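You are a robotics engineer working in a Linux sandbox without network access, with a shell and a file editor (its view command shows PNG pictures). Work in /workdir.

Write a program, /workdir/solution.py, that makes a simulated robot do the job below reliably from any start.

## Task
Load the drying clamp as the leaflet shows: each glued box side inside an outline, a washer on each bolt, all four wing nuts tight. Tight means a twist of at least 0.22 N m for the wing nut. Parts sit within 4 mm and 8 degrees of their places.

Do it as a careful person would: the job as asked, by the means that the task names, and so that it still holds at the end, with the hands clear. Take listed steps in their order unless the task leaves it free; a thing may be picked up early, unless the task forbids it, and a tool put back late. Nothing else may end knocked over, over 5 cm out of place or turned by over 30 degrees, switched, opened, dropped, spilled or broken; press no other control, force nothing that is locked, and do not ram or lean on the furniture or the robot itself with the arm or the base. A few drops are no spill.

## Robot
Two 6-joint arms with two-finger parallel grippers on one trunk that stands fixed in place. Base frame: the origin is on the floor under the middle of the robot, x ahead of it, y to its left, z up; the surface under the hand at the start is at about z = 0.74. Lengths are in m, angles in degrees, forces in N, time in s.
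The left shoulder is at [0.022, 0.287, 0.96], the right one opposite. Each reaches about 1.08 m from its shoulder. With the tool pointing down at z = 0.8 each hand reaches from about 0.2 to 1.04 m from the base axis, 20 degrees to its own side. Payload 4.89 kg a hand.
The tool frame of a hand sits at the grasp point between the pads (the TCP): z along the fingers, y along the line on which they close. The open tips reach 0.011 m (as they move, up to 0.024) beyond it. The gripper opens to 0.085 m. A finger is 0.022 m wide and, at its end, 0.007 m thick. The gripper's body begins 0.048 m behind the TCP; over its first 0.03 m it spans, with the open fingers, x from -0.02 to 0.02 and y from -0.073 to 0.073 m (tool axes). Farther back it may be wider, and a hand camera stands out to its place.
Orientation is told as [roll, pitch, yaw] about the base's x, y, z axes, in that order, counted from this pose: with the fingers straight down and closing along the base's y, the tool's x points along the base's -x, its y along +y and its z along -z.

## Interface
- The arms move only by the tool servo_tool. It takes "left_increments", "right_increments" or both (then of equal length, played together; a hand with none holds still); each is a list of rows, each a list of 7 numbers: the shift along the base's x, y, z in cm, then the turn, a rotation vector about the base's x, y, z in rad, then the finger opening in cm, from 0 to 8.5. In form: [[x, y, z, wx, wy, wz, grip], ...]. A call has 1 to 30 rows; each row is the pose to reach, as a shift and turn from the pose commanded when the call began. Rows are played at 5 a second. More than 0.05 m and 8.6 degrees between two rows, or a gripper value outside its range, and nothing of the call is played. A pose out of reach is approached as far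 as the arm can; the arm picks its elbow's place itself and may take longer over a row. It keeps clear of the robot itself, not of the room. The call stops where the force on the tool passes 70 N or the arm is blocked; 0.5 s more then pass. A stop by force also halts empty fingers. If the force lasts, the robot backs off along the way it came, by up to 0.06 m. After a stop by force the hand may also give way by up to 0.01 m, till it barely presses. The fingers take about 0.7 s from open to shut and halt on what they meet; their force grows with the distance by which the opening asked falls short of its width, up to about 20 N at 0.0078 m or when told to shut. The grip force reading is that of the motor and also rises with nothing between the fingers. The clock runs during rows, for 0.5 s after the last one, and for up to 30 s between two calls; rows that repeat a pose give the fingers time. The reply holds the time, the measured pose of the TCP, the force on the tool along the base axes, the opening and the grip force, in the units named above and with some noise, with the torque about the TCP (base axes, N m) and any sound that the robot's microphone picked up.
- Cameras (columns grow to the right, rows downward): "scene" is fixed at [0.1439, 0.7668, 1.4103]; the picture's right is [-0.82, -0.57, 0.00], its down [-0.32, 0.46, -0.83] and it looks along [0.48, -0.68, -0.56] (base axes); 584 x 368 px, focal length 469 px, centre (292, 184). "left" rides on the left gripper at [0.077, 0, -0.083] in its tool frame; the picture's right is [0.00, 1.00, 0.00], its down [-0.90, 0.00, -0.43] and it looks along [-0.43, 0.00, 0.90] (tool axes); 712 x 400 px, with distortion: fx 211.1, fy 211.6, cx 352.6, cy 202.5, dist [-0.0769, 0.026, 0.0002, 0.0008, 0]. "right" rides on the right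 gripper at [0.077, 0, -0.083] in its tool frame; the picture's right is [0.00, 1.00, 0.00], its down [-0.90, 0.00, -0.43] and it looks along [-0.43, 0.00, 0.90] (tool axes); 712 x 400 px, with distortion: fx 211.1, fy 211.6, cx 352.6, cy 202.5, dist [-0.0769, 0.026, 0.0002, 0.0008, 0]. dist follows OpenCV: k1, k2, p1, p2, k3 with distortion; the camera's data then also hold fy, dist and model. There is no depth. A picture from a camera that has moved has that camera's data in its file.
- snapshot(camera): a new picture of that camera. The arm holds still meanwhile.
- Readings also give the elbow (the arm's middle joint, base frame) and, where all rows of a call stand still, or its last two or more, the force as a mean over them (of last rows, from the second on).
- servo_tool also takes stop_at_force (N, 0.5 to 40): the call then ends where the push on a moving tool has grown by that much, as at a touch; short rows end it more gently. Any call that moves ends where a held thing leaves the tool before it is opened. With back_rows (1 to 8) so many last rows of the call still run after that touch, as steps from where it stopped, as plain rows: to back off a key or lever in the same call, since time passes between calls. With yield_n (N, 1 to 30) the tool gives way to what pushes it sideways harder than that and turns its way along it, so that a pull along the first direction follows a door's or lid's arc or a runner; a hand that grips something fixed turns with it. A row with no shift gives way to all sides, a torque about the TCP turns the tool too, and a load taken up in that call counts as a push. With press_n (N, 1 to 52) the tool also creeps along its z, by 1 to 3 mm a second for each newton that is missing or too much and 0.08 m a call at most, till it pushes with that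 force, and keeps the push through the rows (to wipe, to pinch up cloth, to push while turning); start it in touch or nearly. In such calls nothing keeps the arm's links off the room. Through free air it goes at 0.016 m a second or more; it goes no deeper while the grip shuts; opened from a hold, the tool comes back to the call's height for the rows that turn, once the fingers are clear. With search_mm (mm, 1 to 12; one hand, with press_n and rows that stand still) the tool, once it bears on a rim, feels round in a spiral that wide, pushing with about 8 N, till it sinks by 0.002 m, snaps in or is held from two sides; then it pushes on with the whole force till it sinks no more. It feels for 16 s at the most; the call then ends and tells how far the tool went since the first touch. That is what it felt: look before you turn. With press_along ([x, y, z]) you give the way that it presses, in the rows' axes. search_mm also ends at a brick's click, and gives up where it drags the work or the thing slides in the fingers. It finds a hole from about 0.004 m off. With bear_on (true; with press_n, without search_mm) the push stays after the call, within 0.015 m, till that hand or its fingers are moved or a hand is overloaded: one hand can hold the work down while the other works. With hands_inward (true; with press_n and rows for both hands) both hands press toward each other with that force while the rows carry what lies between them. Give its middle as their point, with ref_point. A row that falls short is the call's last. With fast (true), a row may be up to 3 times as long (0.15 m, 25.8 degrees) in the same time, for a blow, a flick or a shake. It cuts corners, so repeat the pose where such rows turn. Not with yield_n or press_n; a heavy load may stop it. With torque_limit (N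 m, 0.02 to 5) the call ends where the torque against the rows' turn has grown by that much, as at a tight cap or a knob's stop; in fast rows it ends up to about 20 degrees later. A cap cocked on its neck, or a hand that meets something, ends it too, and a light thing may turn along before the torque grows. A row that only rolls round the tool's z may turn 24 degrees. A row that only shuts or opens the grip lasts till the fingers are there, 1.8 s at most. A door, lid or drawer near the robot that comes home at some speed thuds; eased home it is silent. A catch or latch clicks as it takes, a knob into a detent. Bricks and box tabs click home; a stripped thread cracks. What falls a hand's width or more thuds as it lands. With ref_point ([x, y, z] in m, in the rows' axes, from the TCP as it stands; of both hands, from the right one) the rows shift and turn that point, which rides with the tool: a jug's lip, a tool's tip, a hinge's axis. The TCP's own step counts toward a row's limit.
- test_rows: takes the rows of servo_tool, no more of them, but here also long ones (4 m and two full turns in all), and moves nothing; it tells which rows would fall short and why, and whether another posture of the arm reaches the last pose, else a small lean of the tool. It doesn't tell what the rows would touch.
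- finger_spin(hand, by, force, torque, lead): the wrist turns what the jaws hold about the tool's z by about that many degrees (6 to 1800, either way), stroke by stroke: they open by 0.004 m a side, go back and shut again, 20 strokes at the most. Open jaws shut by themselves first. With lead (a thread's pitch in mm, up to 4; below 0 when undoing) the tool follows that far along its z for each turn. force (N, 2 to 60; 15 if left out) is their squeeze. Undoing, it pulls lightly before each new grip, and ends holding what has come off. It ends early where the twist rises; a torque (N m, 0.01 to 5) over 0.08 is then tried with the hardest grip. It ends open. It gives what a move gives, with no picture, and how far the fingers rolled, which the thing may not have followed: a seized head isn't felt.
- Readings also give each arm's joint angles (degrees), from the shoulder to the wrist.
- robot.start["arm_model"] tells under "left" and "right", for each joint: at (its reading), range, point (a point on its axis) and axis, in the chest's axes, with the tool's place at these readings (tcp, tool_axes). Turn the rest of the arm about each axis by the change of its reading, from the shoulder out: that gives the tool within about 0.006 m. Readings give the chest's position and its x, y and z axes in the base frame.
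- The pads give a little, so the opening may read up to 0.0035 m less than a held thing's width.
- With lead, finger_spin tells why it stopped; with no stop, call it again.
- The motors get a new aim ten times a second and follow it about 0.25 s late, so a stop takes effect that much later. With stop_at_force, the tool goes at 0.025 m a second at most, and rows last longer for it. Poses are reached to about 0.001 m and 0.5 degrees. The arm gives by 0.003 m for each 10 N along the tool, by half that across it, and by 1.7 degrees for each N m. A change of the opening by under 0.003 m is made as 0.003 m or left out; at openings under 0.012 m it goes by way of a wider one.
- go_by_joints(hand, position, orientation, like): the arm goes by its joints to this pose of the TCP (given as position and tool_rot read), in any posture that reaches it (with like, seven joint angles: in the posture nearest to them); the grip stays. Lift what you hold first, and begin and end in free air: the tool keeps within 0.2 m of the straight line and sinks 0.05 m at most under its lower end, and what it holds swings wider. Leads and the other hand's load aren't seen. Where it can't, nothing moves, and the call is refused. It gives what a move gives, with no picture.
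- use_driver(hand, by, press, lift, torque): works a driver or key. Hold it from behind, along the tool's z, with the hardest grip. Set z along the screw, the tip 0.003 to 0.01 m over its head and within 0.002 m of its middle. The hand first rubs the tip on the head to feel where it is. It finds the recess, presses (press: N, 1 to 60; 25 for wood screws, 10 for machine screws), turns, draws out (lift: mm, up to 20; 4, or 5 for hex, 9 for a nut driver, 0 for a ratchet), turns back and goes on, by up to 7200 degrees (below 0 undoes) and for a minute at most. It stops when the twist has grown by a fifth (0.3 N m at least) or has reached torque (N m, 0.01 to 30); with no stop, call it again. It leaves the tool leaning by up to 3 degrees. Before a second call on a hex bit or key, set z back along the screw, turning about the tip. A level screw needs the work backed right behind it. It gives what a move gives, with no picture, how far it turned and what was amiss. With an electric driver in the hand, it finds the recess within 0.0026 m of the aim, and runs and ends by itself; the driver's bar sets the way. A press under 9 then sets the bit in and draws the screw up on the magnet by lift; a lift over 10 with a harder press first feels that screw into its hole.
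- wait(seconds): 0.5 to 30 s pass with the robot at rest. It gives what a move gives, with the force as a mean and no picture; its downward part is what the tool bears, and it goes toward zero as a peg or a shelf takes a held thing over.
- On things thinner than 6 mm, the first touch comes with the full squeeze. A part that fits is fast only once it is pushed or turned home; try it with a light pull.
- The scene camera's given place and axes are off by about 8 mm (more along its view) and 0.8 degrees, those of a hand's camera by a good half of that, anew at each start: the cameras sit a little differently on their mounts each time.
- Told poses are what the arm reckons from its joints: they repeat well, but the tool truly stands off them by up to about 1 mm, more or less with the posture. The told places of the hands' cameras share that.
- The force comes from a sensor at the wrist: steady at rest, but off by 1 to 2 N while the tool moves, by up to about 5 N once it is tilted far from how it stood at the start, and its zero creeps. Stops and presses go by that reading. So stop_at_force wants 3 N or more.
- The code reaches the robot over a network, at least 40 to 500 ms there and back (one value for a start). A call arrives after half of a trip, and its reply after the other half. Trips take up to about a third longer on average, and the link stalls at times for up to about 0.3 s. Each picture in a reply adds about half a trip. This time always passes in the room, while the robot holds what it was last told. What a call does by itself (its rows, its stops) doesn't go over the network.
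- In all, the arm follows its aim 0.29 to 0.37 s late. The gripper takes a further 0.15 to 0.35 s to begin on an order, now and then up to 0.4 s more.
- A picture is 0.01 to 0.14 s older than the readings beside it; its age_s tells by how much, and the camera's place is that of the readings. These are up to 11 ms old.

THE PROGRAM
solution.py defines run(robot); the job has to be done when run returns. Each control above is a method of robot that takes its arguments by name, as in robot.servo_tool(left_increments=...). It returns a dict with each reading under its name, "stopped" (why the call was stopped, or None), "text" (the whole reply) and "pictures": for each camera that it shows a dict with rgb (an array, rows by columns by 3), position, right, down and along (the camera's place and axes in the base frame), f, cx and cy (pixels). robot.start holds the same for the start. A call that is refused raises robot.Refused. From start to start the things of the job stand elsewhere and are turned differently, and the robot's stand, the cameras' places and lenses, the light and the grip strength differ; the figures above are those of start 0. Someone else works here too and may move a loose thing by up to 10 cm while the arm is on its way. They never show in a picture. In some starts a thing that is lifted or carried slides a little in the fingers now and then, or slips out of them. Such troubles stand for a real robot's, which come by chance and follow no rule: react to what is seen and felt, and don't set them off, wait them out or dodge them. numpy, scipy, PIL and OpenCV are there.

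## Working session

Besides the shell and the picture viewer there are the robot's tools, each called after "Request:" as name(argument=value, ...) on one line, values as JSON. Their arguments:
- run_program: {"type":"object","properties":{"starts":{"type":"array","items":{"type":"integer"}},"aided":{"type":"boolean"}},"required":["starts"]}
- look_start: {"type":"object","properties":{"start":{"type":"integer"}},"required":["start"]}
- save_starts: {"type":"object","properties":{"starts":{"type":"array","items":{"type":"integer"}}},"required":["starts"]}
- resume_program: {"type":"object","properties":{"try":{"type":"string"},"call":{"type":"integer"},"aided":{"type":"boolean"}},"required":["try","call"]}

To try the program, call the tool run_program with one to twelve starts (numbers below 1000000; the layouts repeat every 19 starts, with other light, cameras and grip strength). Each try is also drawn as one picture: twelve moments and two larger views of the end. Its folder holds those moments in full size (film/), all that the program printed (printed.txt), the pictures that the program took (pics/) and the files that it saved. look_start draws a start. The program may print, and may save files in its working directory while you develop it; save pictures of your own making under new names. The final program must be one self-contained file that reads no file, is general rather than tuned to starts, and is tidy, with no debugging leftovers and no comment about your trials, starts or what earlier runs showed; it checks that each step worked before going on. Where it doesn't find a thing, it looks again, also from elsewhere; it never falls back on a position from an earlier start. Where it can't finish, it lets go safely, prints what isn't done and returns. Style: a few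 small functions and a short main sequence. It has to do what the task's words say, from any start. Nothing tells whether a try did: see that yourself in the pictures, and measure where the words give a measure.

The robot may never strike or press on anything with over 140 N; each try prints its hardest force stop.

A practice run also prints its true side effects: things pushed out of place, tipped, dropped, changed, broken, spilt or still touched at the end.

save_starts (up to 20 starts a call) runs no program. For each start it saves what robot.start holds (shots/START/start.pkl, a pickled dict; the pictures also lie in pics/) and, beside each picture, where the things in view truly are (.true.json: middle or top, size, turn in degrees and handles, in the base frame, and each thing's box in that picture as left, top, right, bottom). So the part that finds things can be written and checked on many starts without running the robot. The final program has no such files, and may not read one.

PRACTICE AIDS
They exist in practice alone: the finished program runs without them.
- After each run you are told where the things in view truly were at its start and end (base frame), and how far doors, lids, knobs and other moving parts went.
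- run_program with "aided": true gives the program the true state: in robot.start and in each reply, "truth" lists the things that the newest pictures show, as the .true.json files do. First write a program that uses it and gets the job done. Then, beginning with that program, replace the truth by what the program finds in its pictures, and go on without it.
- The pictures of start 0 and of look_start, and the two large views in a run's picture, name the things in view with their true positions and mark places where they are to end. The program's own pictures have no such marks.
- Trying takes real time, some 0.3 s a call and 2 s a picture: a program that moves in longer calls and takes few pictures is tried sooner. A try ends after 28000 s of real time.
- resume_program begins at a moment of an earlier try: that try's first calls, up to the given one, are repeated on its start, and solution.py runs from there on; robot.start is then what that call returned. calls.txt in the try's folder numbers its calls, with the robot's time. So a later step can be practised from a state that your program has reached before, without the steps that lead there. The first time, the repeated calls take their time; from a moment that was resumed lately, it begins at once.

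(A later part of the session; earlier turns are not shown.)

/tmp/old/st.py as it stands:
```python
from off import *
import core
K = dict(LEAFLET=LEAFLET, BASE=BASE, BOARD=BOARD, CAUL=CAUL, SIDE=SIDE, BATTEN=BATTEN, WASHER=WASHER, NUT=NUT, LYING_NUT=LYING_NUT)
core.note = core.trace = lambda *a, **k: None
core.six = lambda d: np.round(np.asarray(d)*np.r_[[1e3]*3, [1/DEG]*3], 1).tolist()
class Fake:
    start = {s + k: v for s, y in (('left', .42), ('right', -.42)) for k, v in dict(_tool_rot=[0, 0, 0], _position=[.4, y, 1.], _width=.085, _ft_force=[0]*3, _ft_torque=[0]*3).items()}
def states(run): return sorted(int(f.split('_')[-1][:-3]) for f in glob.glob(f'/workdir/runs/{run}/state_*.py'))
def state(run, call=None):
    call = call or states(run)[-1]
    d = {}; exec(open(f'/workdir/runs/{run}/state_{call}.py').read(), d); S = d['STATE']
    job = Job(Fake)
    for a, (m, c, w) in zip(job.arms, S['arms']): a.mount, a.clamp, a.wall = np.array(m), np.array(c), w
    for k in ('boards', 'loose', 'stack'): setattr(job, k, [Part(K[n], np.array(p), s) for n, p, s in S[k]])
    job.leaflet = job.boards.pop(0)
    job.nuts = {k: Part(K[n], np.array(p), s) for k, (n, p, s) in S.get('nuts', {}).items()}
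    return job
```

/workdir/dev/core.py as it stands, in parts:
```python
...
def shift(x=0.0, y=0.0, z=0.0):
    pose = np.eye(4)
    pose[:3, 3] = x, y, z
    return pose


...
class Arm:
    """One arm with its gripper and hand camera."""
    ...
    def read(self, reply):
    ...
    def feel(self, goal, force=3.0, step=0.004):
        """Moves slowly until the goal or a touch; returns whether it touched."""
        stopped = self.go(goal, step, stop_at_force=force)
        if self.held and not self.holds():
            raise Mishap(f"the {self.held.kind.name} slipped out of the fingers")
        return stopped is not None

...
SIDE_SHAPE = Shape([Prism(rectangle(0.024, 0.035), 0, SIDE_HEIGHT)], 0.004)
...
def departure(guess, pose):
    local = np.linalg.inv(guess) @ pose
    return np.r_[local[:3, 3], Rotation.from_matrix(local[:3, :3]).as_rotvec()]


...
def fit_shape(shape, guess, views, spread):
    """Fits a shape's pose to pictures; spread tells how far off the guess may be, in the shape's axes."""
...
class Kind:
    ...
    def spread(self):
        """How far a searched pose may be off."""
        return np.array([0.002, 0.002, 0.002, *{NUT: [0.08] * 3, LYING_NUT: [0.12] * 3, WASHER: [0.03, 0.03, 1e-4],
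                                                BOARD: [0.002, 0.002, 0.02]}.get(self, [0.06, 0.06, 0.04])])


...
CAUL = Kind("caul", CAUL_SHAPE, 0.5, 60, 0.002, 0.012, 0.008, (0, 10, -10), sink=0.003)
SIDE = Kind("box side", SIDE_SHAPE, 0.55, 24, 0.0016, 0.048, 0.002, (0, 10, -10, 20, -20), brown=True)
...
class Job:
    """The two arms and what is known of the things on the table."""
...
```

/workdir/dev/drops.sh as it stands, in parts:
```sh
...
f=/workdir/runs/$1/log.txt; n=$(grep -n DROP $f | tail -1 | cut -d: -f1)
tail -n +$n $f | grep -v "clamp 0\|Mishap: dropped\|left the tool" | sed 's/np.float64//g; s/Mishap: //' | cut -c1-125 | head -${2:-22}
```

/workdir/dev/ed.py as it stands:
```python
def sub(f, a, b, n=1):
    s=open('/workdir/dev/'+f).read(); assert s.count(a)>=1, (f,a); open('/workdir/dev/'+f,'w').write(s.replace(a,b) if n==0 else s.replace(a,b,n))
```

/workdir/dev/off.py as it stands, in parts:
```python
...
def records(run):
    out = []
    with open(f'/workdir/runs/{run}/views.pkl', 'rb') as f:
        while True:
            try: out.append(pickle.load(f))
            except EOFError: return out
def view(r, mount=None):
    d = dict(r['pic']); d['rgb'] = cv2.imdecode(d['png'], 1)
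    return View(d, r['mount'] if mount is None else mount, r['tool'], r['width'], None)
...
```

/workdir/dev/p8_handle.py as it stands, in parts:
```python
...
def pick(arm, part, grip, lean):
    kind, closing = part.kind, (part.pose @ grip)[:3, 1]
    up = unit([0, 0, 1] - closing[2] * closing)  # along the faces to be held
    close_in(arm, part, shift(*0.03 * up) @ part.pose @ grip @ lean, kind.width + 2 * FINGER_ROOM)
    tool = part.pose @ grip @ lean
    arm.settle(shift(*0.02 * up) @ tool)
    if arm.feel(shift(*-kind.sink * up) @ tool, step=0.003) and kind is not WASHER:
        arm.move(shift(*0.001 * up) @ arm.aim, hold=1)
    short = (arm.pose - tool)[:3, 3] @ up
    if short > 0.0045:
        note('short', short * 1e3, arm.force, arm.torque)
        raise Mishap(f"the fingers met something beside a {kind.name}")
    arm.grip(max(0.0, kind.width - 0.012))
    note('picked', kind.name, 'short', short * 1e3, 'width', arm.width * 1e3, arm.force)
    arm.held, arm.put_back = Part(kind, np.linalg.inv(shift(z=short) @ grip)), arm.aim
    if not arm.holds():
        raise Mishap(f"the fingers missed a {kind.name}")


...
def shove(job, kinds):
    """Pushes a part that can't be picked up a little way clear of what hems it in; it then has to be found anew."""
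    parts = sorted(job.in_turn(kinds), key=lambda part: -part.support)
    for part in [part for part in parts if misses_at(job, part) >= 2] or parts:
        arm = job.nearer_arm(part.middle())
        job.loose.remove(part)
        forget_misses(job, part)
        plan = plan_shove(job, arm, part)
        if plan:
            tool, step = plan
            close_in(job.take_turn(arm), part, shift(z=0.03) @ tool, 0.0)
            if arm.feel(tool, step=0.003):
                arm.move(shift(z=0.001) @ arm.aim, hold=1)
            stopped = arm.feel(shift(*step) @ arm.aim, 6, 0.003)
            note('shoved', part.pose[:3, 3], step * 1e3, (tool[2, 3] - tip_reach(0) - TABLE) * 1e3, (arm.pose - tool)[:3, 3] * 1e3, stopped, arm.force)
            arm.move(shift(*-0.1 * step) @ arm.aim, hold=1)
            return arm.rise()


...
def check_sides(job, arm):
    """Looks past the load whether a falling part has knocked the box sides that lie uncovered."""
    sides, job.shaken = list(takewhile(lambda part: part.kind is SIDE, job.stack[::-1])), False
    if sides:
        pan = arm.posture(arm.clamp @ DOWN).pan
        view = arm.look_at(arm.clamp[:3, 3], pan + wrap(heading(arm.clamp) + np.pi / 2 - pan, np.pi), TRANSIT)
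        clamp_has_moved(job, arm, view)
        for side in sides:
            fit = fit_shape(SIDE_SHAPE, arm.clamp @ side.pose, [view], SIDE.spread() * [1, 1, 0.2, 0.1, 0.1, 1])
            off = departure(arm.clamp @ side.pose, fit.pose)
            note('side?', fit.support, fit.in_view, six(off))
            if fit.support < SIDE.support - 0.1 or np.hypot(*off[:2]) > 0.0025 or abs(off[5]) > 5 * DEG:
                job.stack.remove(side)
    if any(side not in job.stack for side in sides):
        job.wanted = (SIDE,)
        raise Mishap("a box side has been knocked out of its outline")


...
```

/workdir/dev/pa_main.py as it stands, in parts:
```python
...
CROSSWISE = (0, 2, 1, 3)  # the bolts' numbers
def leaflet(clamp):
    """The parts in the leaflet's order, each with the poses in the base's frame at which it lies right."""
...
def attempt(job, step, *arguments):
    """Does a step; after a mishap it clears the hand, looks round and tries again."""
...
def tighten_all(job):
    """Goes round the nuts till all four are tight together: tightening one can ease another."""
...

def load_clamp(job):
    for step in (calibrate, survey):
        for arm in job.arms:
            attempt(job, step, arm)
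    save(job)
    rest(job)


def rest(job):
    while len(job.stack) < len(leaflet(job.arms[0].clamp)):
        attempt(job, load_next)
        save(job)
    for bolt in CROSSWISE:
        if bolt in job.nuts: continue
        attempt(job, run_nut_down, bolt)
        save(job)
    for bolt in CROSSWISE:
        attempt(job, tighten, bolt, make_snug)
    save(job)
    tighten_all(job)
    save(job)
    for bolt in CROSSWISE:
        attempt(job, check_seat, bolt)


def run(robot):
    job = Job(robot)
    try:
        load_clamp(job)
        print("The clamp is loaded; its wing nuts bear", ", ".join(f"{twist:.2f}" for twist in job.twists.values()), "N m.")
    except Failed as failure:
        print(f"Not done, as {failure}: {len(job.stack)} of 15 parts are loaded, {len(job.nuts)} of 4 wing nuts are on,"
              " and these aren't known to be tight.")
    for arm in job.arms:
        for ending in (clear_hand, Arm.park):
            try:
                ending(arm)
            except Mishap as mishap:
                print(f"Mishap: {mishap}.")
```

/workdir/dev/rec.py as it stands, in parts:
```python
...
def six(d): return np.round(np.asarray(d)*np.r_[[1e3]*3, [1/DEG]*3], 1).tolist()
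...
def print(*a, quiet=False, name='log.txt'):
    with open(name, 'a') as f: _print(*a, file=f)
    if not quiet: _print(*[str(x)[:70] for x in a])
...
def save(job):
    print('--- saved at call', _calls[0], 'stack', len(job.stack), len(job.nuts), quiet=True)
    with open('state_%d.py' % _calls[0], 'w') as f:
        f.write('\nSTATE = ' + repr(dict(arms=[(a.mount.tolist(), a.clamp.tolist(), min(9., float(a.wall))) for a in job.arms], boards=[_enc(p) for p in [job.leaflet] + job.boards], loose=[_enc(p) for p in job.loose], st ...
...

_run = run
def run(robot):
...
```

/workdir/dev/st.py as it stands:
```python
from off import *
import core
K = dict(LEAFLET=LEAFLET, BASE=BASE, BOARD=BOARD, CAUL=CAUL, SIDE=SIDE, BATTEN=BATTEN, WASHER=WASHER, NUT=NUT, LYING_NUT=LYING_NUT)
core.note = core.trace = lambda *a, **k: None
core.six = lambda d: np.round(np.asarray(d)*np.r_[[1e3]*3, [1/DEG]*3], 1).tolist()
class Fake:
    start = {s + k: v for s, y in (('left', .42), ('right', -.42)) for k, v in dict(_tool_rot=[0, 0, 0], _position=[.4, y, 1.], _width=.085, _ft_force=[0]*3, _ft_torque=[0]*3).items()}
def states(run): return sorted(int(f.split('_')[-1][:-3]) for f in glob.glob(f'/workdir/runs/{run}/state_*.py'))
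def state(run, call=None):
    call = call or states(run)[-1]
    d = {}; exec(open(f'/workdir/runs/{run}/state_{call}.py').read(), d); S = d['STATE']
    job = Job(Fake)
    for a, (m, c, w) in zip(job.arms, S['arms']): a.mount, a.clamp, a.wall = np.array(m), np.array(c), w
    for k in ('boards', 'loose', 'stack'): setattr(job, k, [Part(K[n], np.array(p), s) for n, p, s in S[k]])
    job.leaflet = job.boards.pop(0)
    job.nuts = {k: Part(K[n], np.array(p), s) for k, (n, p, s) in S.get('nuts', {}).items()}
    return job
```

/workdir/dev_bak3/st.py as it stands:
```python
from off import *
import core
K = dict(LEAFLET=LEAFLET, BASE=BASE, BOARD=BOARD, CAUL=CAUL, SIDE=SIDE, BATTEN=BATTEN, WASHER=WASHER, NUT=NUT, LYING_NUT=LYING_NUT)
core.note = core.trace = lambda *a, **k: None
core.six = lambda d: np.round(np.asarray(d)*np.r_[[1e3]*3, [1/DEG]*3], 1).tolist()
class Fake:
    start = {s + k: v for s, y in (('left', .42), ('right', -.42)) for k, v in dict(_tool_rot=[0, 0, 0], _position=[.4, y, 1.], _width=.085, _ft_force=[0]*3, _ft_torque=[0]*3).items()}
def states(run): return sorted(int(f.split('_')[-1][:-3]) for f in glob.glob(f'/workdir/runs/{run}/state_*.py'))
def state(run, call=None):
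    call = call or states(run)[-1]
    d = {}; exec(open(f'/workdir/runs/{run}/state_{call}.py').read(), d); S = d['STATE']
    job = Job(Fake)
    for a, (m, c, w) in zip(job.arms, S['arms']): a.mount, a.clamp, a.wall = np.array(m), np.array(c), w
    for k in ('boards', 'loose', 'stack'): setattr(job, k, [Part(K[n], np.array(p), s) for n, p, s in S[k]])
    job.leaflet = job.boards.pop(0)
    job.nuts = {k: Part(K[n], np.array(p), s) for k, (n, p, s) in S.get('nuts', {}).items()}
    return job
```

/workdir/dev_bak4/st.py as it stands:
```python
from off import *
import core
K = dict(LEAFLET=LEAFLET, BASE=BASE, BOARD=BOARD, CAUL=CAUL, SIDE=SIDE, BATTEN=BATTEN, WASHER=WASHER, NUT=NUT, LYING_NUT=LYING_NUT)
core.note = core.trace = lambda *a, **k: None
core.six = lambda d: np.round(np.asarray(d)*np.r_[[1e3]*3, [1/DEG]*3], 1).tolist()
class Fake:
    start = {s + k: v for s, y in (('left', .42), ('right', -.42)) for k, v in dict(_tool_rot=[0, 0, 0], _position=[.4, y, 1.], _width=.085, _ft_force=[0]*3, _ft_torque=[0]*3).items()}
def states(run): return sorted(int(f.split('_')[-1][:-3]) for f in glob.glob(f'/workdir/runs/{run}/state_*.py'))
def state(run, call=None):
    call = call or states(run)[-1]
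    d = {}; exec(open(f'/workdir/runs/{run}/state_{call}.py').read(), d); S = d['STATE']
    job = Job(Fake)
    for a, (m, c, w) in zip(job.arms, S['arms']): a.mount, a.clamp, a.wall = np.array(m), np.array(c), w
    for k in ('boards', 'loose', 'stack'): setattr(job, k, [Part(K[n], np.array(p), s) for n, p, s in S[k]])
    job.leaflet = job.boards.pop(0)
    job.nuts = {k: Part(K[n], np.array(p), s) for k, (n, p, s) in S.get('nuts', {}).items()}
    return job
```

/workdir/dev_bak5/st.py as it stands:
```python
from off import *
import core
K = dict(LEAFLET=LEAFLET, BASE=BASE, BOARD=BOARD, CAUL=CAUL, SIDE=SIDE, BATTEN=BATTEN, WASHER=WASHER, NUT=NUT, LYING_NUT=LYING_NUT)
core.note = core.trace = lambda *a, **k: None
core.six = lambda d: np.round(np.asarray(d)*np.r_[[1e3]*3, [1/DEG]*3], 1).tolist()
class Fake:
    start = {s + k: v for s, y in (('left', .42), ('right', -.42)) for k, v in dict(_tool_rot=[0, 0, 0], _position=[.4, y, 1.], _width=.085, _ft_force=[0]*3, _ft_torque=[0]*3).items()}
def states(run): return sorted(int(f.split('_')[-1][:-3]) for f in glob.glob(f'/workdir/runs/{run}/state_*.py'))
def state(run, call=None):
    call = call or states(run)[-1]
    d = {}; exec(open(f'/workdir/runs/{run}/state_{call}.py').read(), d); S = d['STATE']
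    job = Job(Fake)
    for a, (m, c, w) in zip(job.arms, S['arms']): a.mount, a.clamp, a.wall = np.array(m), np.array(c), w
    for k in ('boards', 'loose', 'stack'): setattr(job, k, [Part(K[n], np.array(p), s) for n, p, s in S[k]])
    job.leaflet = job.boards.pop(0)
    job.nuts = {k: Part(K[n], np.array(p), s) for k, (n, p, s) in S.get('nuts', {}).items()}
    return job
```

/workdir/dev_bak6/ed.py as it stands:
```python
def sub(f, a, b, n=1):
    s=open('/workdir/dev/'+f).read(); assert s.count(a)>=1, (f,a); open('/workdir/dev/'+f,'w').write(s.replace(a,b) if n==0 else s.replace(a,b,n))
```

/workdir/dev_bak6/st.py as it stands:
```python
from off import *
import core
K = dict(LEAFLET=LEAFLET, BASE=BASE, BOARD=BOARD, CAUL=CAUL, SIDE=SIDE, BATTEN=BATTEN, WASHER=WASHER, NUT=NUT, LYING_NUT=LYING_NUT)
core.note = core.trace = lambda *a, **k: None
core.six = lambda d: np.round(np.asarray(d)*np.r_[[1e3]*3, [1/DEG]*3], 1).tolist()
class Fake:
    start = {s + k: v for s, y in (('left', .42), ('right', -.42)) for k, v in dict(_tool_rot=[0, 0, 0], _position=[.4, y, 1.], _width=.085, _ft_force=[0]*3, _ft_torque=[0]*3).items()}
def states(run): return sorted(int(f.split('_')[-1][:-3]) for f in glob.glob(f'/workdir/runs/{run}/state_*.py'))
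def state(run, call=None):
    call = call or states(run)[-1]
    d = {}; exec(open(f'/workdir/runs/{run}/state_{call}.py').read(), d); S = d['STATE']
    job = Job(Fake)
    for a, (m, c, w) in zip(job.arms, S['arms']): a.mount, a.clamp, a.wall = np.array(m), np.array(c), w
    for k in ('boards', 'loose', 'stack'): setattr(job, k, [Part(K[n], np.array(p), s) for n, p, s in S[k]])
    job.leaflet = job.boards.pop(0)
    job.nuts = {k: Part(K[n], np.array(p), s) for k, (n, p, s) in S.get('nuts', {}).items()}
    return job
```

Request:
run_program(starts=[19,24,25,26,30,31,20,22], aided=true)

```text
start 19: the program ran to its end; ended at 665 s after 272 calls; force stops 0; side effects: none; picture: runs/024_start19/film.png
truly, at the start (base frame, m): drying clamp base middle [0.678, 0.011, 0.788], turned -180.0 degrees; glued box side middle [0.655, -0.161, 0.752], turned -10.0 degrees; glued box side middle [0.575, -0.361, 0.752], turned -157.0 degrees; white caul middle [0.797, 0.398, 0.754], turned 33.0 degrees; glued box side middle [0.651, -0.278, 0.752], turned -90.0 degrees; glued box side middle [0.556, -0.278, 0.752], turned -90.0 degrees; white caul middle [0.603, 0.34, 0.754], turned -90.0 degrees; glued box side middle [0.666, -0.385, 0.752], turned 88.0 degrees; glued box side middle [0.499, -0.437, 0.749], turned 2.0 degrees; white caul middle [0.771, -0.22, 0.754], turned -90.0 degrees; beech batten middle [0.763, 0.22, 0.755], turned -90.0 degrees; beech batten middle [0.763, 0.164, 0.755], turned -90.0 degrees; washer middle [0.748, -0.34, 0.755], turned -90.0 degrees; washer middle [0.748, -0.392, 0.755], turned -90.0 degrees; washer middle [0.803, -0.34, 0.755], turned -90.0 degrees; washer middle [0.803, -0.392, 0.755], turned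 -90.0 degrees
truly, at the end (base frame, m): drying clamp base middle [0.678, 0.011, 0.788], turned -180.0 degrees; glued box side middle [0.655, -0.161, 0.752], turned -10.0 degrees; glued box side middle [0.63, 0.01, 0.778], turned 0.0 degrees; white caul middle [0.797, 0.398, 0.754], turned 33.0 degrees; glued box side middle [0.63, 0.011, 0.76], turned 1.0 degrees; white caul middle [0.678, 0.011, 0.792], turned -180.0 degrees; glued box side middle [0.499, -0.437, 0.749], turned 2.0 degrees; white caul middle [0.679, 0.01, 0.774], turned 0.0 degrees; beech batten middle [0.763, 0.22, 0.755], turned -90.0 degrees; beech batten middle [0.763, 0.164, 0.755], turned -90.0 degrees; washer middle [0.748, -0.34, 0.755], turned -90.0 degrees; washer middle [0.748, -0.392, 0.755], turned -90.0 degrees; washer middle [0.803, -0.34, 0.755], turned -90.0 degrees; washer middle [0.803, -0.392, 0.755], turned -90.0 degrees; wing nut middle [0.65, 0.186, 0.754], turned -6.0 degrees; wing nut middle [0.645, 0.124, 0.75], turned -158.0 degrees
Mishap: dropped.
Mishap: dropped.
The clamp is loaded; its wing nuts bear  N m.

start 24: the program ran to its end; ended at 621 s after 268 calls; force stops 0; side effects: none; picture: runs/024_start24/film.png
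truly, at the start (base frame, m): drying clamp base middle [0.722, -0.009, 0.788], turned -88.0 degrees; glued box side middle [0.65, -0.163, 0.752], turned -12.0 degrees; glued box side middle [0.549, -0.161, 0.752], turned -177.0 degrees; white caul middle [0.804, 0.4, 0.754], turned -5.0 degrees; glued box side middle [0.645, -0.333, 0.752], turned -94.0 degrees; glued box side middle [0.448, -0.43, 0.746], turned -102.0 degrees; white caul middle [0.566, 0.344, 0.754], turned -14.0 degrees; glued box side middle [0.658, -0.417, 0.752], turned -119.0 degrees; glued box side middle [0.556, -0.431, 0.75], turned 166.0 degrees; white caul middle [0.771, -0.22, 0.754], turned -90.0 degrees; beech batten middle [0.763, 0.22, 0.755], turned -90.0 degrees; beech batten middle [0.763, 0.164, 0.755], turned -90.0 degrees; washer middle [0.748, -0.34, 0.755], turned -90.0 degrees; washer middle [0.748, -0.392, 0.755], turned -90.0 degrees; washer middle [0.803, -0.34, 0.755], turned -90.0 degrees; washer middle [0.803, -0.392, 0.755], turned -90.0 degrees
truly, at the end (base frame, m): drying clamp base middle [0.722, -0.009, 0.788], turned -88.0 degrees; glued box side middle [0.723, -0.057, 0.778], turned 91.0 degrees; white caul middle [0.804, 0.4, 0.754], turned -5.0 degrees; glued box side middle [0.724, -0.057, 0.76], turned -88.0 degrees; white caul middle [0.723, -0.009, 0.792], turned -89.0 degrees; glued box side middle [0.658, -0.417, 0.752], turned -119.0 degrees; glued box side middle [0.556, -0.431, 0.75], turned 166.0 degrees; white caul middle [0.722, -0.008, 0.774], turned -88.0 degrees; beech batten middle [0.763, 0.22, 0.755], turned -90.0 degrees; beech batten middle [0.763, 0.164, 0.755], turned -90.0 degrees; washer middle [0.748, -0.34, 0.755], turned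 -90.0 degrees; washer middle [0.748, -0.392, 0.755], turned -90.0 degrees; washer middle [0.803, -0.34, 0.755], turned -90.0 degrees; washer middle [0.803, -0.392, 0.755], turned -90.0 degrees; wing nut middle [0.532, 0.219, 0.754], turned -86.0 degrees; wing nut middle [0.639, 0.124, 0.747], turned 157.0 degrees
Mishap: dropped.
Mishap: dropped.
The clamp is loaded; its wing nuts bear  N m.

start 25: the program ran to its end; ended at 964 s after 449 calls; force stops 0; side effects: none; picture: runs/024_start25/film.png
truly, at the start (base frame, m): drying clamp base middle [0.713, -0.117, 0.788], turned -17.0 degrees; glued box side middle [0.689, -0.287, 0.752], turned -92.0 degrees; glued box side middle [0.595, -0.284, 0.752], turned -92.0 degrees; white caul middle [0.843, 0.288, 0.754], turned -81.0 degrees; glued box side middle [0.687, -0.375, 0.752], turned -92.0 degrees; glued box side middle [0.592, -0.372, 0.752], turned -92.0 degrees; white caul middle [0.59, 0.279, 0.754], turned 58.0 degrees; glued box side middle [0.709, -0.494, 0.752], turned 0.0 degrees; glued box side middle [0.623, -0.538, 0.75], turned 112.0 degrees; white caul middle [0.809, -0.32, 0.754], turned -92.0 degrees; beech batten middle [0.798, 0.011, 0.749], turned -88.0 degrees; beech batten middle [0.813, 0.064, 0.755], turned -90.0 degrees; washer middle [0.782, -0.44, 0.755], turned -92.0 degrees; washer middle [0.78, -0.492, 0.755], turned -92.0 degrees; washer middle [0.837, -0.442, 0.755], turned -92.0 degrees; washer middle [0.835, -0.494, 0.755], turned -92.0 degrees
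truly, at the end (base frame, m): drying clamp base middle [0.713, -0.117, 0.788], turned -17.0 degrees; glued box side middle [0.665, -0.102, 0.76], turned -17.0 degrees; white caul middle [0.412, 0.082, 0.748], turned 160.0 degrees; glued box side middle [0.693, -0.321, 0.752], turned -93.0 degrees; white caul middle [0.711, -0.117, 0.792], turned -17.0 degrees; glued box side middle [0.665, -0.102, 0.778], turned 163.0 degrees; glued box side middle [0.623, -0.538, 0.75], turned 112.0 degrees; white caul middle [0.712, -0.116, 0.774], turned -17.0 degrees; beech batten middle [0.799, 0.014, 0.749], turned -90.0 degrees; beech batten middle [0.813, 0.064, 0.755], turned -90.0 degrees; washer middle [0.782, -0.44, 0.755], turned -92.0 degrees; washer middle [0.78, -0.492, 0.755], turned -92.0 degrees; washer middle [0.837, -0.442, 0.755], turned -92.0 degrees; washer middle [0.835, -0.494, 0.755], turned -92.0 degrees; wing nut middle [0.683, 0.12, 0.756], turned 0.0 degrees; wing nut middle [0.636, 0.062, 0.754], turned -159.0 degrees
Mishap: dropped.
Mishap: no box side was found that can be picked up.
Mishap: a box side has been knocked out of its outline.
Mishap: a box side is not where it was.
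Mishap: dropped.
Mishap: a box side has been knocked out of its outline.
The clamp is loaded; its wing nuts bear  N m.

start 26: the program ran to its end; ended at 685 s after 312 calls; force stops 0; side effects: none; picture: runs/024_start26/film.png
truly, at the start (base frame, m): drying clamp base middle [0.615, -0.058, 0.788], turned 179.0 degrees; glued box side middle [0.618, -0.193, 0.752], turned 5.0 degrees; glued box side middle [0.492, -0.213, 0.752], turned -84.0 degrees; white caul middle [0.767, 0.352, 0.754], turned 128.0 degrees; glued box side middle [0.576, -0.337, 0.752], turned -7.0 degrees; glued box side middle [0.492, -0.349, 0.752], turned -64.0 degrees; white caul middle [0.532, 0.333, 0.754], turned -44.0 degrees; glued box side middle [0.615, -0.478, 0.751], turned -141.0 degrees; glued box side middle [0.497, -0.487, 0.75], turned -103.0 degrees; white caul middle [0.721, -0.27, 0.754], turned -90.0 degrees; beech batten middle [0.713, 0.17, 0.755], turned -90.0 degrees; beech batten middle [0.695, 0.084, 0.753], turned -90.0 degrees; washer middle [0.698, -0.39, 0.755], turned -90.0 degrees; washer middle [0.698, -0.442, 0.755], turned -90.0 degrees; washer middle [0.753, -0.39, 0.755], turned -90.0 degrees; washer middle [0.753, -0.442, 0.755], turned -90.0 degrees
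truly, at the end (base frame, m): drying clamp base middle [0.615, -0.058, 0.788], turned 179.0 degrees; glued box side middle [0.567, -0.058, 0.76], turned -1.0 degrees; white caul middle [0.357, 0.14, 0.748], turned -1.0 degrees; glued box side middle [0.491, -0.119, 0.746], turned -176.0 degrees; white caul middle [0.615, -0.059, 0.792], turned 179.0 degrees; glued box side middle [0.615, -0.478, 0.751], turned -141.0 degrees; white caul middle [0.616, -0.058, 0.774], turned -1.0 degrees; beech batten middle [0.713, 0.17, 0.755], turned -90.0 degrees; beech batten middle [0.695, 0.073, 0.749], turned -94.0 degrees; washer middle [0.698, -0.39, 0.755], turned -90.0 degrees; washer middle [0.698, -0.442, 0.755], turned -90.0 degrees; washer middle [0.753, -0.39, 0.755], turned -90.0 degrees; washer middle [0.753, -0.442, 0.755], turned -90.0 degrees; wing nut middle [0.516, 0.062, 0.747], turned 28.0 degrees; wing nut middle [0.583, 0.114, 0.756], turned 0.0 degrees; wing nut middle [0.48, 0.135, 0.754], turned -82.0 degrees
Mishap: dropped.
Mishap: dropped.
Mishap: a box side has been knocked out of its outline.
The clamp is loaded; its wing nuts bear  N m.

start 30: the program ran to its end; ended at 644 s after 287 calls; force stops 0; side effects: none; picture: runs/024_start30/film.png
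truly, at the start (base frame, m): drying clamp base middle [0.712, -0.001, 0.788], turned -163.0 degrees; glued box side middle [0.651, -0.19, 0.752], turned -90.0 degrees; glued box side middle [0.541, -0.174, 0.752], turned -108.0 degrees; white caul middle [0.771, 0.416, 0.754], turned -104.0 degrees; glued box side middle [0.651, -0.278, 0.752], turned -90.0 degrees; glued box side middle [0.556, -0.278, 0.752], turned -90.0 degrees; white caul middle [0.603, 0.34, 0.754], turned -90.0 degrees; glued box side middle [0.684, -0.427, 0.751], turned 26.0 degrees; glued box side middle [0.579, -0.437, 0.75], turned -28.0 degrees; white caul middle [0.771, -0.22, 0.754], turned -90.0 degrees; beech batten middle [0.763, 0.22, 0.755], turned -90.0 degrees; beech batten middle [0.763, 0.164, 0.755], turned -90.0 degrees; washer middle [0.748, -0.34, 0.755], turned -90.0 degrees; washer middle [0.748, -0.392, 0.755], turned -90.0 degrees; washer middle [0.803, -0.34, 0.755], turned -90.0 degrees; washer middle [0.803, -0.392, 0.755], turned -90.0 degrees
truly, at the end (base frame, m): drying clamp base middle [0.712, -0.001, 0.788], turned -163.0 degrees; glued box side middle [0.666, -0.015, 0.778], turned 17.0 degrees; white caul middle [0.771, 0.416, 0.754], turned -104.0 degrees; glued box side middle [0.666, -0.015, 0.76], turned 17.0 degrees; white caul middle [0.712, -0.001, 0.792], turned -163.0 degrees; glued box side middle [0.684, -0.427, 0.751], turned 26.0 degrees; glued box side middle [0.579, -0.437, 0.75], turned -28.0 degrees; white caul middle [0.712, -0.001, 0.774], turned 17.0 degrees; beech batten middle [0.763, 0.22, 0.755], turned -90.0 degrees; beech batten middle [0.763, 0.165, 0.755], turned -90.0 degrees; washer middle [0.748, -0.34, 0.755],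 turned -90.0 degrees; washer middle [0.748, -0.392, 0.755], turned -90.0 degrees; washer middle [0.803, -0.34, 0.755], turned -90.0 degrees; washer middle [0.803, -0.392, 0.755], turned -90.0 degrees; wing nut middle [0.633, 0.22, 0.756], turned 0.0 degrees; wing nut middle [0.618, 0.163, 0.754], turned -9.0 degrees
Mishap: dropped.
Mishap: no box side was found that can be picked up.
Mishap: dropped.
The clamp is loaded; its wing nuts bear  N m.

start 31: the program ran to its end; ended at 613 s after 243 calls; force stops 0; side effects: none; picture: runs/024_start31/film.png
truly, at the start (base frame, m): drying clamp base middle [0.805, 0.019, 0.788], turned -88.0 degrees; glued box side middle [0.749, -0.155, 0.752], turned -151.0 degrees; glued box side middle [0.653, -0.168, 0.752], turned 29.0 degrees; white caul middle [0.931, 0.405, 0.754], turned 145.0 degrees; glued box side middle [0.744, -0.276, 0.752], turned -93.0 degrees; glued box side middle [0.649, -0.271, 0.752], turned -93.0 degrees; white caul middle [0.696, 0.396, 0.754], turned 94.0 degrees; glued box side middle [0.751, -0.389, 0.752], turned 137.0 degrees; glued box side middle [0.617, -0.411, 0.752], turned -126.0 degrees; white caul middle [0.867, -0.224, 0.754], turned -93.0 degrees; beech batten middle [0.863, 0.22, 0.755], turned -90.0 degrees; beech batten middle [0.863, 0.164, 0.755], turned -90.0 degrees; washer middle [0.838, -0.343, 0.755], turned -93.0 degrees; washer middle [0.835, -0.395, 0.755], turned -93.0 degrees; washer middle [0.893, -0.346, 0.755], turned -93.0 degrees; washer middle [0.89, -0.398, 0.755], turned -93.0 degrees
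truly, at the end (base frame, m): drying clamp base middle [0.805, 0.019, 0.788], turned -88.0 degrees; glued box side middle [0.807, -0.029, 0.778], turned -88.0 degrees; glued box side middle [0.653, -0.168, 0.752], turned 29.0 degrees; white caul middle [0.931, 0.405, 0.754], turned 145.0 degrees; white caul middle [0.806, 0.019, 0.774], turned 92.0 degrees; glued box side middle [0.803, 0.067, 0.778], turned 92.0 degrees; glued box side middle [0.617, -0.411, 0.752], turned -126.0 degrees; white caul middle [0.804, 0.02, 0.792], turned -88.0 degrees; beech batten middle [0.863, 0.22, 0.755], turned -90.0 degrees; beech batten middle [0.863, 0.164, 0.755], turned -90.0 degrees; washer middle [0.838, -0.343, 0.755], turned -93.0 degrees; washer middle [0.835, -0.395, 0.755], turned -93.0 degrees; washer middle [0.893, -0.346, 0.755], turned -93.0 degrees; washer middle [0.89, -0.398, 0.755], turned -93.0 degrees; wing nut middle [0.667, 0.119, 0.747], turned 97.0 degrees; wing nut middle [0.63, 0.172, 0.754], turned 113.0 degrees
Mishap: dropped.
Mishap: dropped.
The clamp is loaded; its wing nuts bear  N m.

start 20: the program ran to its end; ended at 708 s after 314 calls; force stops 0; side effects: none; picture: runs/024_start20/film.png
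truly, at the start (base frame, m): drying clamp base middle [0.705, 0.013, 0.788], turned 115.0 degrees; glued box side middle [0.651, -0.143, 0.752], turned -76.0 degrees; glued box side middle [0.556, -0.19, 0.752], turned -90.0 degrees; white caul middle [0.79, 0.316, 0.754], turned -176.0 degrees; glued box side middle [0.651, -0.278, 0.752], turned -90.0 degrees; glued box side middle [0.514, -0.439, 0.75], turned -67.0 degrees; white caul middle [0.535, 0.401, 0.754], turned -94.0 degrees; glued box side middle [0.651, -0.366, 0.752], turned -90.0 degrees; glued box side middle [0.556, -0.366, 0.752], turned -90.0 degrees; white caul middle [0.771, -0.22, 0.754], turned -90.0 degrees; beech batten middle [0.735, 0.217, 0.755], turned 93.0 degrees; beech batten middle [0.763, 0.164, 0.755], turned -90.0 degrees; washer middle [0.748, -0.34, 0.755], turned -90.0 degrees; washer middle [0.748, -0.392, 0.755], turned -90.0 degrees; washer middle [0.803, -0.34, 0.755], turned -90.0 degrees; washer middle [0.803, -0.392, 0.755], turned -90.0 degrees
truly, at the end (base frame, m): drying clamp base middle [0.705, 0.013, 0.788], turned 115.0 degrees; glued box side middle [0.556, -0.19, 0.752], turned -90.0 degrees; white caul middle [0.705, 0.012, 0.792], turned -65.0 degrees; glued box side middle [0.514, -0.439, 0.75], turned -67.0 degrees; white caul middle [0.405, 0.212, 0.748], turned -84.0 degrees; white caul middle [0.704, 0.014, 0.774], turned -65.0 degrees; beech batten middle [0.735, 0.217, 0.755], turned 93.0 degrees; beech batten middle [0.763, 0.168, 0.755], turned -93.0 degrees; washer middle [0.748, -0.34, 0.755], turned -90.0 degrees; washer middle [0.748, -0.392, 0.755], turned -90.0 degrees; washer middle [0.803, -0.34, 0.755], turned -90.0 degrees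; washer middle [0.803, -0.392, 0.755], turned -90.0 degrees; wing nut middle [0.633, 0.22, 0.756], turned 0.0 degrees; wing nut middle [0.626, 0.177, 0.754], turned -83.0 degrees; wing nut middle [0.512, 0.284, 0.751], turned -159.0 degrees; wing nut middle [0.575, 0.118, 0.747], turned 86.0 degrees
Mishap: dropped.
Mishap: dropped.
Mishap: a box side has been knocked out of its outline.
The clamp is loaded; its wing nuts bear  N m.

start 22: the program ran to its end; ended at 734 s after 309 calls; force stops 0; side effects: none; picture: runs/024_start22/film.png
truly, at the start (base frame, m): drying clamp base middle [0.8, -0.092, 0.788], turned -171.0 degrees; glued box side middle [0.753, -0.271, 0.752], turned -50.0 degrees; glued box side middle [0.658, -0.271, 0.752], turned 76.0 degrees; white caul middle [0.901, 0.25, 0.754], turned -157.0 degrees; glued box side middle [0.751, -0.378, 0.752], turned -90.0 degrees; glued box side middle [0.625, -0.548, 0.749], turned 126.0 degrees; white caul middle [0.679, 0.294, 0.754], turned -45.0 degrees; glued box side middle [0.784, -0.449, 0.752], turned 76.0 degrees; glued box side middle [0.656, -0.438, 0.752], turned -15.0 degrees; white caul middle [0.871, -0.32, 0.754], turned -90.0 degrees; beech batten middle [0.863, 0.12, 0.755], turned -90.0 degrees; beech batten middle [0.863, 0.064, 0.755], turned -90.0 degrees; washer middle [0.848, -0.44, 0.755], turned -90.0 degrees; washer middle [0.848, -0.492, 0.755], turned -90.0 degrees; washer middle [0.903, -0.44, 0.755], turned -90.0 degrees; washer middle [0.903, -0.492, 0.755], turned -90.0 degrees
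truly, at the end (base frame, m): drying clamp base middle [0.8, -0.092, 0.788], turned -171.0 degrees; white caul middle [0.901, 0.25, 0.754], turned -157.0 degrees; glued box side middle [0.751, -0.378, 0.752], turned -90.0 degrees; glued box side middle [0.625, -0.548, 0.749], turned 126.0 degrees; white caul middle [0.799, -0.092, 0.792], turned -171.0 degrees; white caul middle [0.8, -0.092, 0.774], turned 9.0 degrees; beech batten middle [0.863, 0.12, 0.755], turned -90.0 degrees; beech batten middle [0.863, 0.066, 0.755], turned -91.0 degrees; washer middle [0.848, -0.44, 0.755], turned -90.0 degrees; washer middle [0.848, -0.492, 0.755], turned -90.0 degrees; washer middle [0.903, -0.44, 0.755], turned -90.0 degrees; washer middle [0.903, -0.492, 0.755], turned -90.0 degrees; wing nut middle [0.708, 0.128, 0.754], turned 61.0 degrees; wing nut middle [0.717, 0.035, 0.748], turned -92.0 degrees; wing nut middle [0.66, 0.163, 0.754], turned 171.0 degrees; wing nut middle [0.646, 0.03, 0.748], turned -123.0 degrees
Mishap: the fingers met something beside a box side.
Mishap: dropped.
Mishap: no box side was found that can be picked up.
Mishap: dropped.
The clamp is loaded; its wing nuts bear  N m.
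```

```bash
cd /workdir/runs; for s in 19 24 25 26 30 31 20 22; do echo "== $s"; grep "DROP\|stray\|Mishap\|shoved\|relocated\|side?\|KNOCKED" 024_start$s/log.txt | grep -v "Mishap: dropped" | awk '/stray/{if ($0 ~ /\] 0\.[0-9]+ / && n++>1) next} {print}' | sed 's/np.float64//g' | cut -c1-100 | head -16; done
```

```text
== 19
#42 DROP box side 4 0.112
#47 stray box side [47.934, 2.17, 21.575] 3.714 0.62 5 0
#47 stray box side [-32.32, -88.742, 10.223] 32.574 0.755 5 5
#50 side? 0.563 1.0 [-0.1, -2.1, 0.2, 0.0, 0.0, -0.0]
#55 DROP caul 5 0.06
#60 stray caul [0.666, -1.037, 17.237] 0.232 0.523 5 0
#60 stray caul [0.664, -1.012, 17.262] 0.243 0.523 5 5
#64 stray caul [-9.566, 7.567, 63.722] 32.311 0.789 4 5
#67 side? 0.669 1.0 [0.1, 0.2, -0.2, -0.0, -0.0, 0.1]
#67 side? 0.72 1.0 [0.0, -0.4, -0.1, 0.0, 0.1, -0.3]
== 24
#27 DROP box side 1 0.096
#35 side? 0.719 1.0 [0.4, -0.9, 0.0, -0.0, 0.0, -0.0]
#55 DROP caul 5 0.063
#64 stray caul [23.779, 15.902, 75.695] 31.494 0.756 4 5
#67 side? 0.693 1.0 [-0.3, 0.1, -0.1, 0.0, -0.1, -0.2]
#67 side? 0.646 1.0 [-0.4, 0.2, -0.1, -0.0, -0.1, -0.4]
== 25
#27 DROP box side 1 0.083
#32 stray box side [11.306, 37.847, 13.976] 18.987 0.649 5 0
#34 shoved [0.689, -0.147, 0.762] [1.051, 24.978, 0.0] 17.17 [0.802, 24.221, -0.201] False [0.1, 0.0
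Mishap: no box side was found that can be picked up.
#39 stray box side [15.651, 14.991, 14.456] 20.218 0.556 5 5
#43 stray box side [15.164, 15.27, 15.201] 18.367 0.66 4 0
#46 side? 0.885 1.0 [2.9, -2.7, -0.1, 0.0, -0.0, -1.1]
Mishap: a box side has been knocked out of its outline.
#51 stray box side [49.969, -2.321, 6.304] 0.266 0.782 5 0
Mishap: a box side is not where it was.
#84 KNOCKED
#86 DROP caul 5 0.085
#91 stray caul [-2.316, -95.412, 50.163] 41.285 0.808 5 5
#99 relocated 0.583 [1.8, -0.2, -0.0, -0.0, 0.0, -0.0]
#99 side? 0.55 1.0 [3.9, 0.5, -0.1, -0.0, 0.1, -0.7]
#99 side? 0.725 1.0 [0.1, 1.4, 0.1, -0.0, -0.0, -0.6]
== 26
#27 DROP box side 1 0.117
#35 side? 0.799 1.0 [0.7, 0.4, 0.1, 0.0, 0.1, -0.0]
#53 KNOCKED
#55 DROP caul 5 0.09
#60 stray caul [4.413, 92.825, 39.758] 52.703 0.723 5 5
#63 side? 0.698 1.0 [-4.3, 3.0, -0.2, -0.0, -0.1, -0.1]
#63 side? 0.734 1.0 [-1.3, 1.8, 0.0, -0.0, 0.1, -0.3]
Mishap: a box side has been knocked out of its outline.
#68 stray box side [49.597, -2.577, 21.975] 0.306 0.815 5 0
#68 stray box side [-42.081, 5.693, 22.706] 0.402 0.788 5 0
== 30
#27 DROP box side 1 0.066
#32 stray box side [-72.087, 34.245, 6.861] 0.508 0.793 5 0
#34 shoved [0.633, 0.012, 0.754] [-20.859, 13.78, 0.0] 16.892 [-20.945, 13.731, -0.323] False [0.2, 
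Mishap: no box side was found that can be picked up.
#42 side? 0.726 1.0 [0.1, -0.5, 0.2, -0.0, 0.0, -0.0]
#62 DROP caul 5 0.071
#67 stray caul [-7.551, 99.125, 40.943] 48.498 0.786 5 5
#70 side? 0.607 1.0 [-0.6, -1.3, -0.1, 0.0, -0.1, 0.1]
#70 side? 0.571 1.0 [0.3, -1.0, 0.1, -0.0, 0.1, -0.3]
== 31
#27 DROP box side 1 0.1
#35 side? 0.792 1.0 [0.2, 0.5, 0.2, -0.0, 0.0, -0.0]
#56 DROP caul 5 0.066
#65 stray caul [0.534, 0.54, 35.786] 0.052 0.809 4 0
== 20
#42 DROP box side 4 0.065
#47 stray box side [47.966, -0.863, 24.602] 0.59 0.689 5 0
#47 stray box side [-96.796, 29.869, 7.871] 46.835 0.731 5 5
#50 side? 0.658 1.0 [-0.3, -0.9, -0.1, -0.0, 0.0, -0.4]
#53 KNOCKED
#55 DROP caul 5 0.097
#60 stray caul [96.478, 9.312, 53.406] 39.395 0.804 5 5
#63 side? 0.795 1.0 [4.5, 5.9, -0.0, 0.0, 0.1, 0.2]
#63 side? 0.553 1.0 [0.0, -2.2, -0.0, 0.0, 0.1, -0.1]
Mishap: a box side has been knocked out of its outline.
#68 stray box side [-43.838, 7.453, 23.637] 0.463 0.74 5 0
== 22
Mishap: the fingers met something beside a box side.
#34 DROP box side 1 0.09
#39 stray box side [-85.333, -49.636, 6.261] 1.374 0.746 5 0
#41 shoved [0.723, -0.154, 0.754] [-14.644, -20.262, 0.0] 16.457 [-14.118, -20.488, -0.188] False [-
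Mishap: no box side was found that can be picked up.
#46 stray box side [47.233, -2.596, 8.896] 1.626 0.715 5 0
#46 stray box side [47.664, -1.97, 7.83] 0.898 0.71 5 5
#46 stray box side [-101.024, -55.732, 1.734] 24.777 0.709 5 5
#49 side? 0.694 1.0 [-0.0, 0.5, 0.0, 0.0, 0.1, 0.0]
#69 DROP caul 5 0.061
#74 stray caul [-2.015, 89.929, 45.861] 49.392 0.787 5 5
#77 side? 0.741 1.0 [0.5, -0.0, -0.1, -0.0, 0.0, -0.6]
#77 side? 0.579 1.0 [-0.3, 0.1, 0.1, -0.0, 0.1, -0.5]
```

```bash
cd /workdir/dev; cat > t67.py <<'E'
from st import *
for d in sorted(glob.glob('/workdir/runs/024_*')):
    run = d.split('/')[-1]; R = records(run)
    for i, r in enumerate(R):
        if not r['tag'].endswith('check_sides'): continue
        v = view(r); k = {'caul': CAUL, 'box side': SIDE}[r['held'][0]]; v.screens = [(k.shape, r['tool'] @ r['held'][2])]
        call = 0
        for l in open(f'/workdir/runs/{run}/log.txt'):
            if l.startswith('--- saved'): call = int(l.split()[4])
            if l.startswith('#') and int(l.split()[0][1:]) > i: break
        job = state(run, call)
        clamp = R[i+1]['clamp']
        for side in takewhile(lambda p: p.kind is SIDE, job.stack[::-1]):
            g = clamp @ side.pose
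            tr = [t for t in r['truth'] if 'side' in t['name'] and np.linalg.norm(np.array(t['centre']) - g[:3, 3] - [0, 0, .006]) < .014]
            base = [t for t in r['truth'] if 'base' in t['name']][0]
            true = ((np.array(tr[0]['centre']) - [*base['centre'][:2], 0] + [*clamp[:2, 3], 0] - g[:3, 3]) @ g[:3, :3] * 1e3)[:2].round(1) if tr else None
            out = []
            for sp in (1, 2.5):
                f = fit_shape(SIDE_SHAPE, g, [v], SIDE.spread() * [sp, sp, .2, .1, .1, sp]); out.append((round(float(f.support), 2), core.six(departure(g, f.pose))[:2]))
            print(run[-2:], i, true, out)
E
python3 t67.py
```

```text
19 49 [-0.1 -0.8] [(0.56, [-0.1, -2.1]), (0.57, [-0.1, -2.2])]
19 66 [ 0.1 -0.2] [(0.67, [0.1, 0.2]), (0.67, [0.1, 0.2])]
19 66 [-0.1  0.2] [(0.72, [0.0, -0.4]), (0.72, [0.0, -0.4])]
20 49 [-0.2  0.2] [(0.66, [-0.3, -0.9]), (0.66, [-0.3, -0.9])]
20 62 [4.9 7.2] [(0.8, [4.5, 5.9]), (0.81, [4.5, 6.0])]
20 62 [ 0.8 -0.3] [(0.55, [0.0, -2.2]), (0.55, [0.0, -2.2])]
22 48 [-0.2  0.4] [(0.69, [-0.0, 0.5]), (0.69, [-0.0, 0.5])]
22 76 [0.1 0.5] [(0.74, [0.5, -0.0]), (0.74, [0.5, -0.0])]
22 76 [-0.2 -0.6] [(0.58, [-0.3, 0.1]), (0.58, [-0.3, 0.1])]
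24 34 [ 0.6 -0.8] [(0.72, [0.4, -0.9]), (0.73, [0.4, -0.9])]
24 66 [-0.2 -0.3] [(0.69, [-0.3, 0.1]), (0.69, [-0.3, 0.1])]
24 66 [ 0.3 -0.3] [(0.65, [-0.4, 0.2]), (0.65, [-0.4, 0.2])]
25 45 [ 3.4 -2.5] [(0.89, [2.9, -2.7]), (0.89, [2.9, -2.7])]
25 93 [6. 7.] [(0.55, [5.6, 0.4]), (0.75, [5.9, 7.4])]
25 93 [ 2.2 -0.5] [(0.72, [1.9, 1.2]), (0.72, [1.9, 1.2])]
26 34 [0.4 0.6] [(0.8, [0.7, 0.4]), (0.8, [0.7, 0.4])]
26 62 [-4.8 -6.2] [(0.7, [-4.3, 3.0]), (0.65, [-4.4, -6.6])]
26 62 [-1.1 -0.2] [(0.73, [-1.3, 1.8]), (0.73, [-1.3, 1.8])]
30 41 [0.9 0.1] [(0.73, [0.1, -0.5]), (0.73, [0.1, -0.5])]
30 69 [0.2 0.6] [(0.61, [-0.6, -1.3]), (0.61, [-0.6, -1.4])]
30 69 [ 0.9 -0.1] [(0.57, [0.3, -1.0]), (0.57, [0.3, -1.0])]
31 34 [0.5 0.5] [(0.79, [0.2, 0.5]), (0.79, [0.2, 0.5])]
```

```bash
cd /workdir/dev; cat > /tmp/e5.py <<'E'
from ed import sub
sub('p8_handle.py', "SIDE.spread() * [1, 1, 0.2, 0.1, 0.1, 1])", "[0.005, 0.005, 0.0004, 0.006, 0.006, 0.1])")
sub('p8_handle.py', "            stopped = arm.feel(shift(*step) @ arm.aim, 6, 0.003)\n", "            arm.feel(shift(*step) @ arm.aim, 6, 0.003)\n")
sub('p8_handle.py', "* 1e3, stopped, arm.force)", "* 1e3, arm.force)")
s = open('pa_main.py').read()
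s = s[:s.index('def load_clamp(job):')] + '''def load_clamp(job):
    for step in (calibrate, survey):
        for arm in job.arms:
            attempt(job, step, arm)
    save(job)
    while len(job.stack) < len(leaflet(job.arms[0].clamp)):
        attempt(job, load_next)
        save(job)
    for bolt in CROSSWISE:
        attempt(job, run_nut_down, bolt)
        save(job)
    for bolt in CROSSWISE:
        attempt(job, tighten, bolt, make_snug)
    save(job)
    tighten_all(job)
    save(job)
    for bolt in CROSSWISE:
        attempt(job, check_seat, bolt)


def withdraw(arm):
    for step in (clear_hand, Arm.park):
        try:
            step(arm)
        except Mishap as mishap:
            print(f"Mishap: {mishap}.")


def run(robot):
    job = Job(robot)
    try:
        load_clamp(job)
        print("The clamp is loaded; its nuts bear", ", ".join(f"{twist:.2f}" for twist in job.twists.values()), "N m.")
    except Exception as failure:  # whatever has gone wrong, the hands still have to let go
        print(f"Not done: {failure}. Of 15 parts {len(job.stack)} are loaded; of 4 wing nuts {len(job.nuts)} are on,"
              " and these aren't known to be tight.")
    for arm in job.arms:
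        withdraw(arm)
'''
open('pa_main.py', 'w').write(s)
s = open('rec.py').read()
s = s[:s.index('_run = run')] + '''_load_clamp0 = load_clamp
def load_clamp(job):
    import traceback
    try: _load_clamp0(job)
    except Exception:
        print(traceback.format_exc()[-1500:], quiet=True); raise
'''
open('rec.py', 'w').write(s)
E
PYTHONPATH=. python3 /tmp/e5.py; cat > final.sh <<'E'
#!/bin/bash
# builds the tidy program (without the dev notes) into $1
cd /workdir/dev; cat p[0-9a]_*.py | grep -v -E '^\s*(note\(|trace\(|save\(job\)|if options: note\()' > $1; python3 -m py_compile $1
E
chmod +x final.sh; ./final.sh /tmp/final.py; wc -l /tmp/final.py; awk 'length > 120 {print FILENAME":"FNR": "length}' /tmp/final.py | wc -l; awk 'length > 120 {print FNR": "$0}' /tmp/final.py | cut -c1-150; python3 -m pyflakes /tmp/final.py 2>&1 | head -3
```

```text
1569 /tmp/final.py
15
372:     wings = [Prism(WING, -0.0018, 0.0018, pose @ turn(z=angle) @ turn(x=np.pi / 2)) for angle in (np.pi / 2, -np.pi / 2)]
550:     """Pictures laid out on level planes, as maps of how strong the edges of each of eight directions are, in percent."""
594:             best *= np.min([cv2.GaussianBlur(np.float32(edges / 100), None, 0.008 / self.cell) for edges in maps], 0) ** 0.3
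603:     dx, dy, wide_dx, wide_dy = (cv2.Sobel(image, -1, *order) / 8 for image in (fine, coarse) for order in ((0, 1), (1, 0)))
634:             leans = [turn(z=way) @ turn(x=tilt * DEG) @ turn(z=-way) for tilt in tilts for way in np.arange(8) * np.pi / 4]
708:     rests = [level(*part.middle(), heading(part.pose)) @ turn(x=tilt) @ shift(*-shape.points.mean(0)) for tilt in NUT_TILTS]
734: TABLE_AS_SEEN = TABLE + np.arange(-0.016, 0.017, 0.008)  # the heights at which a camera may show it before it is measured
869:     """Whether a picture shows the clamp elsewhere than it was; if so, it is measured anew. A small creep is followed."""
908:         job.leaflet = Part(LEAFLET, shift(*pale_begins(views, centre + [0.06, 0, 0], centre + [0.3, 0, 0], [0, 0.1, 0])))
916:         job.boards += [board for board in boards if np.min([board.middle()[:2] - low, high - board.middle()[:2]]) > 0.1][:1]
953:         if find_stray(job, arm, circle_clamp(arm, arm.clamp), round_clamp, on_clamp + [BASE_HEIGHT + BOLT_LENGTH], on_clamp):
1080:     if min(fit.support, fit.latest + 0.03) < part.kind.support - 0.1 or not looks_right(Part(part.kind, fit.pose), views):
1116:             if reachable(arm, tool, 0.03) and all(clearance(shift(*k * step) @ tool, 0, others) > 0 for k in (0, 0.5, 1)):
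1338:     fits = [fit_shape(NUT_SHAPE, arm.clamp @ seat @ level(0, 0, 0.003, yaw * DEG), views, spread) for yaw in range(0, 180, 20)]
1367:     """Feels the held nut onto its bolt and turns it till it withstands a pull; returns it, posed in the base's frame."""
python3.13: No module named pyflakes
```

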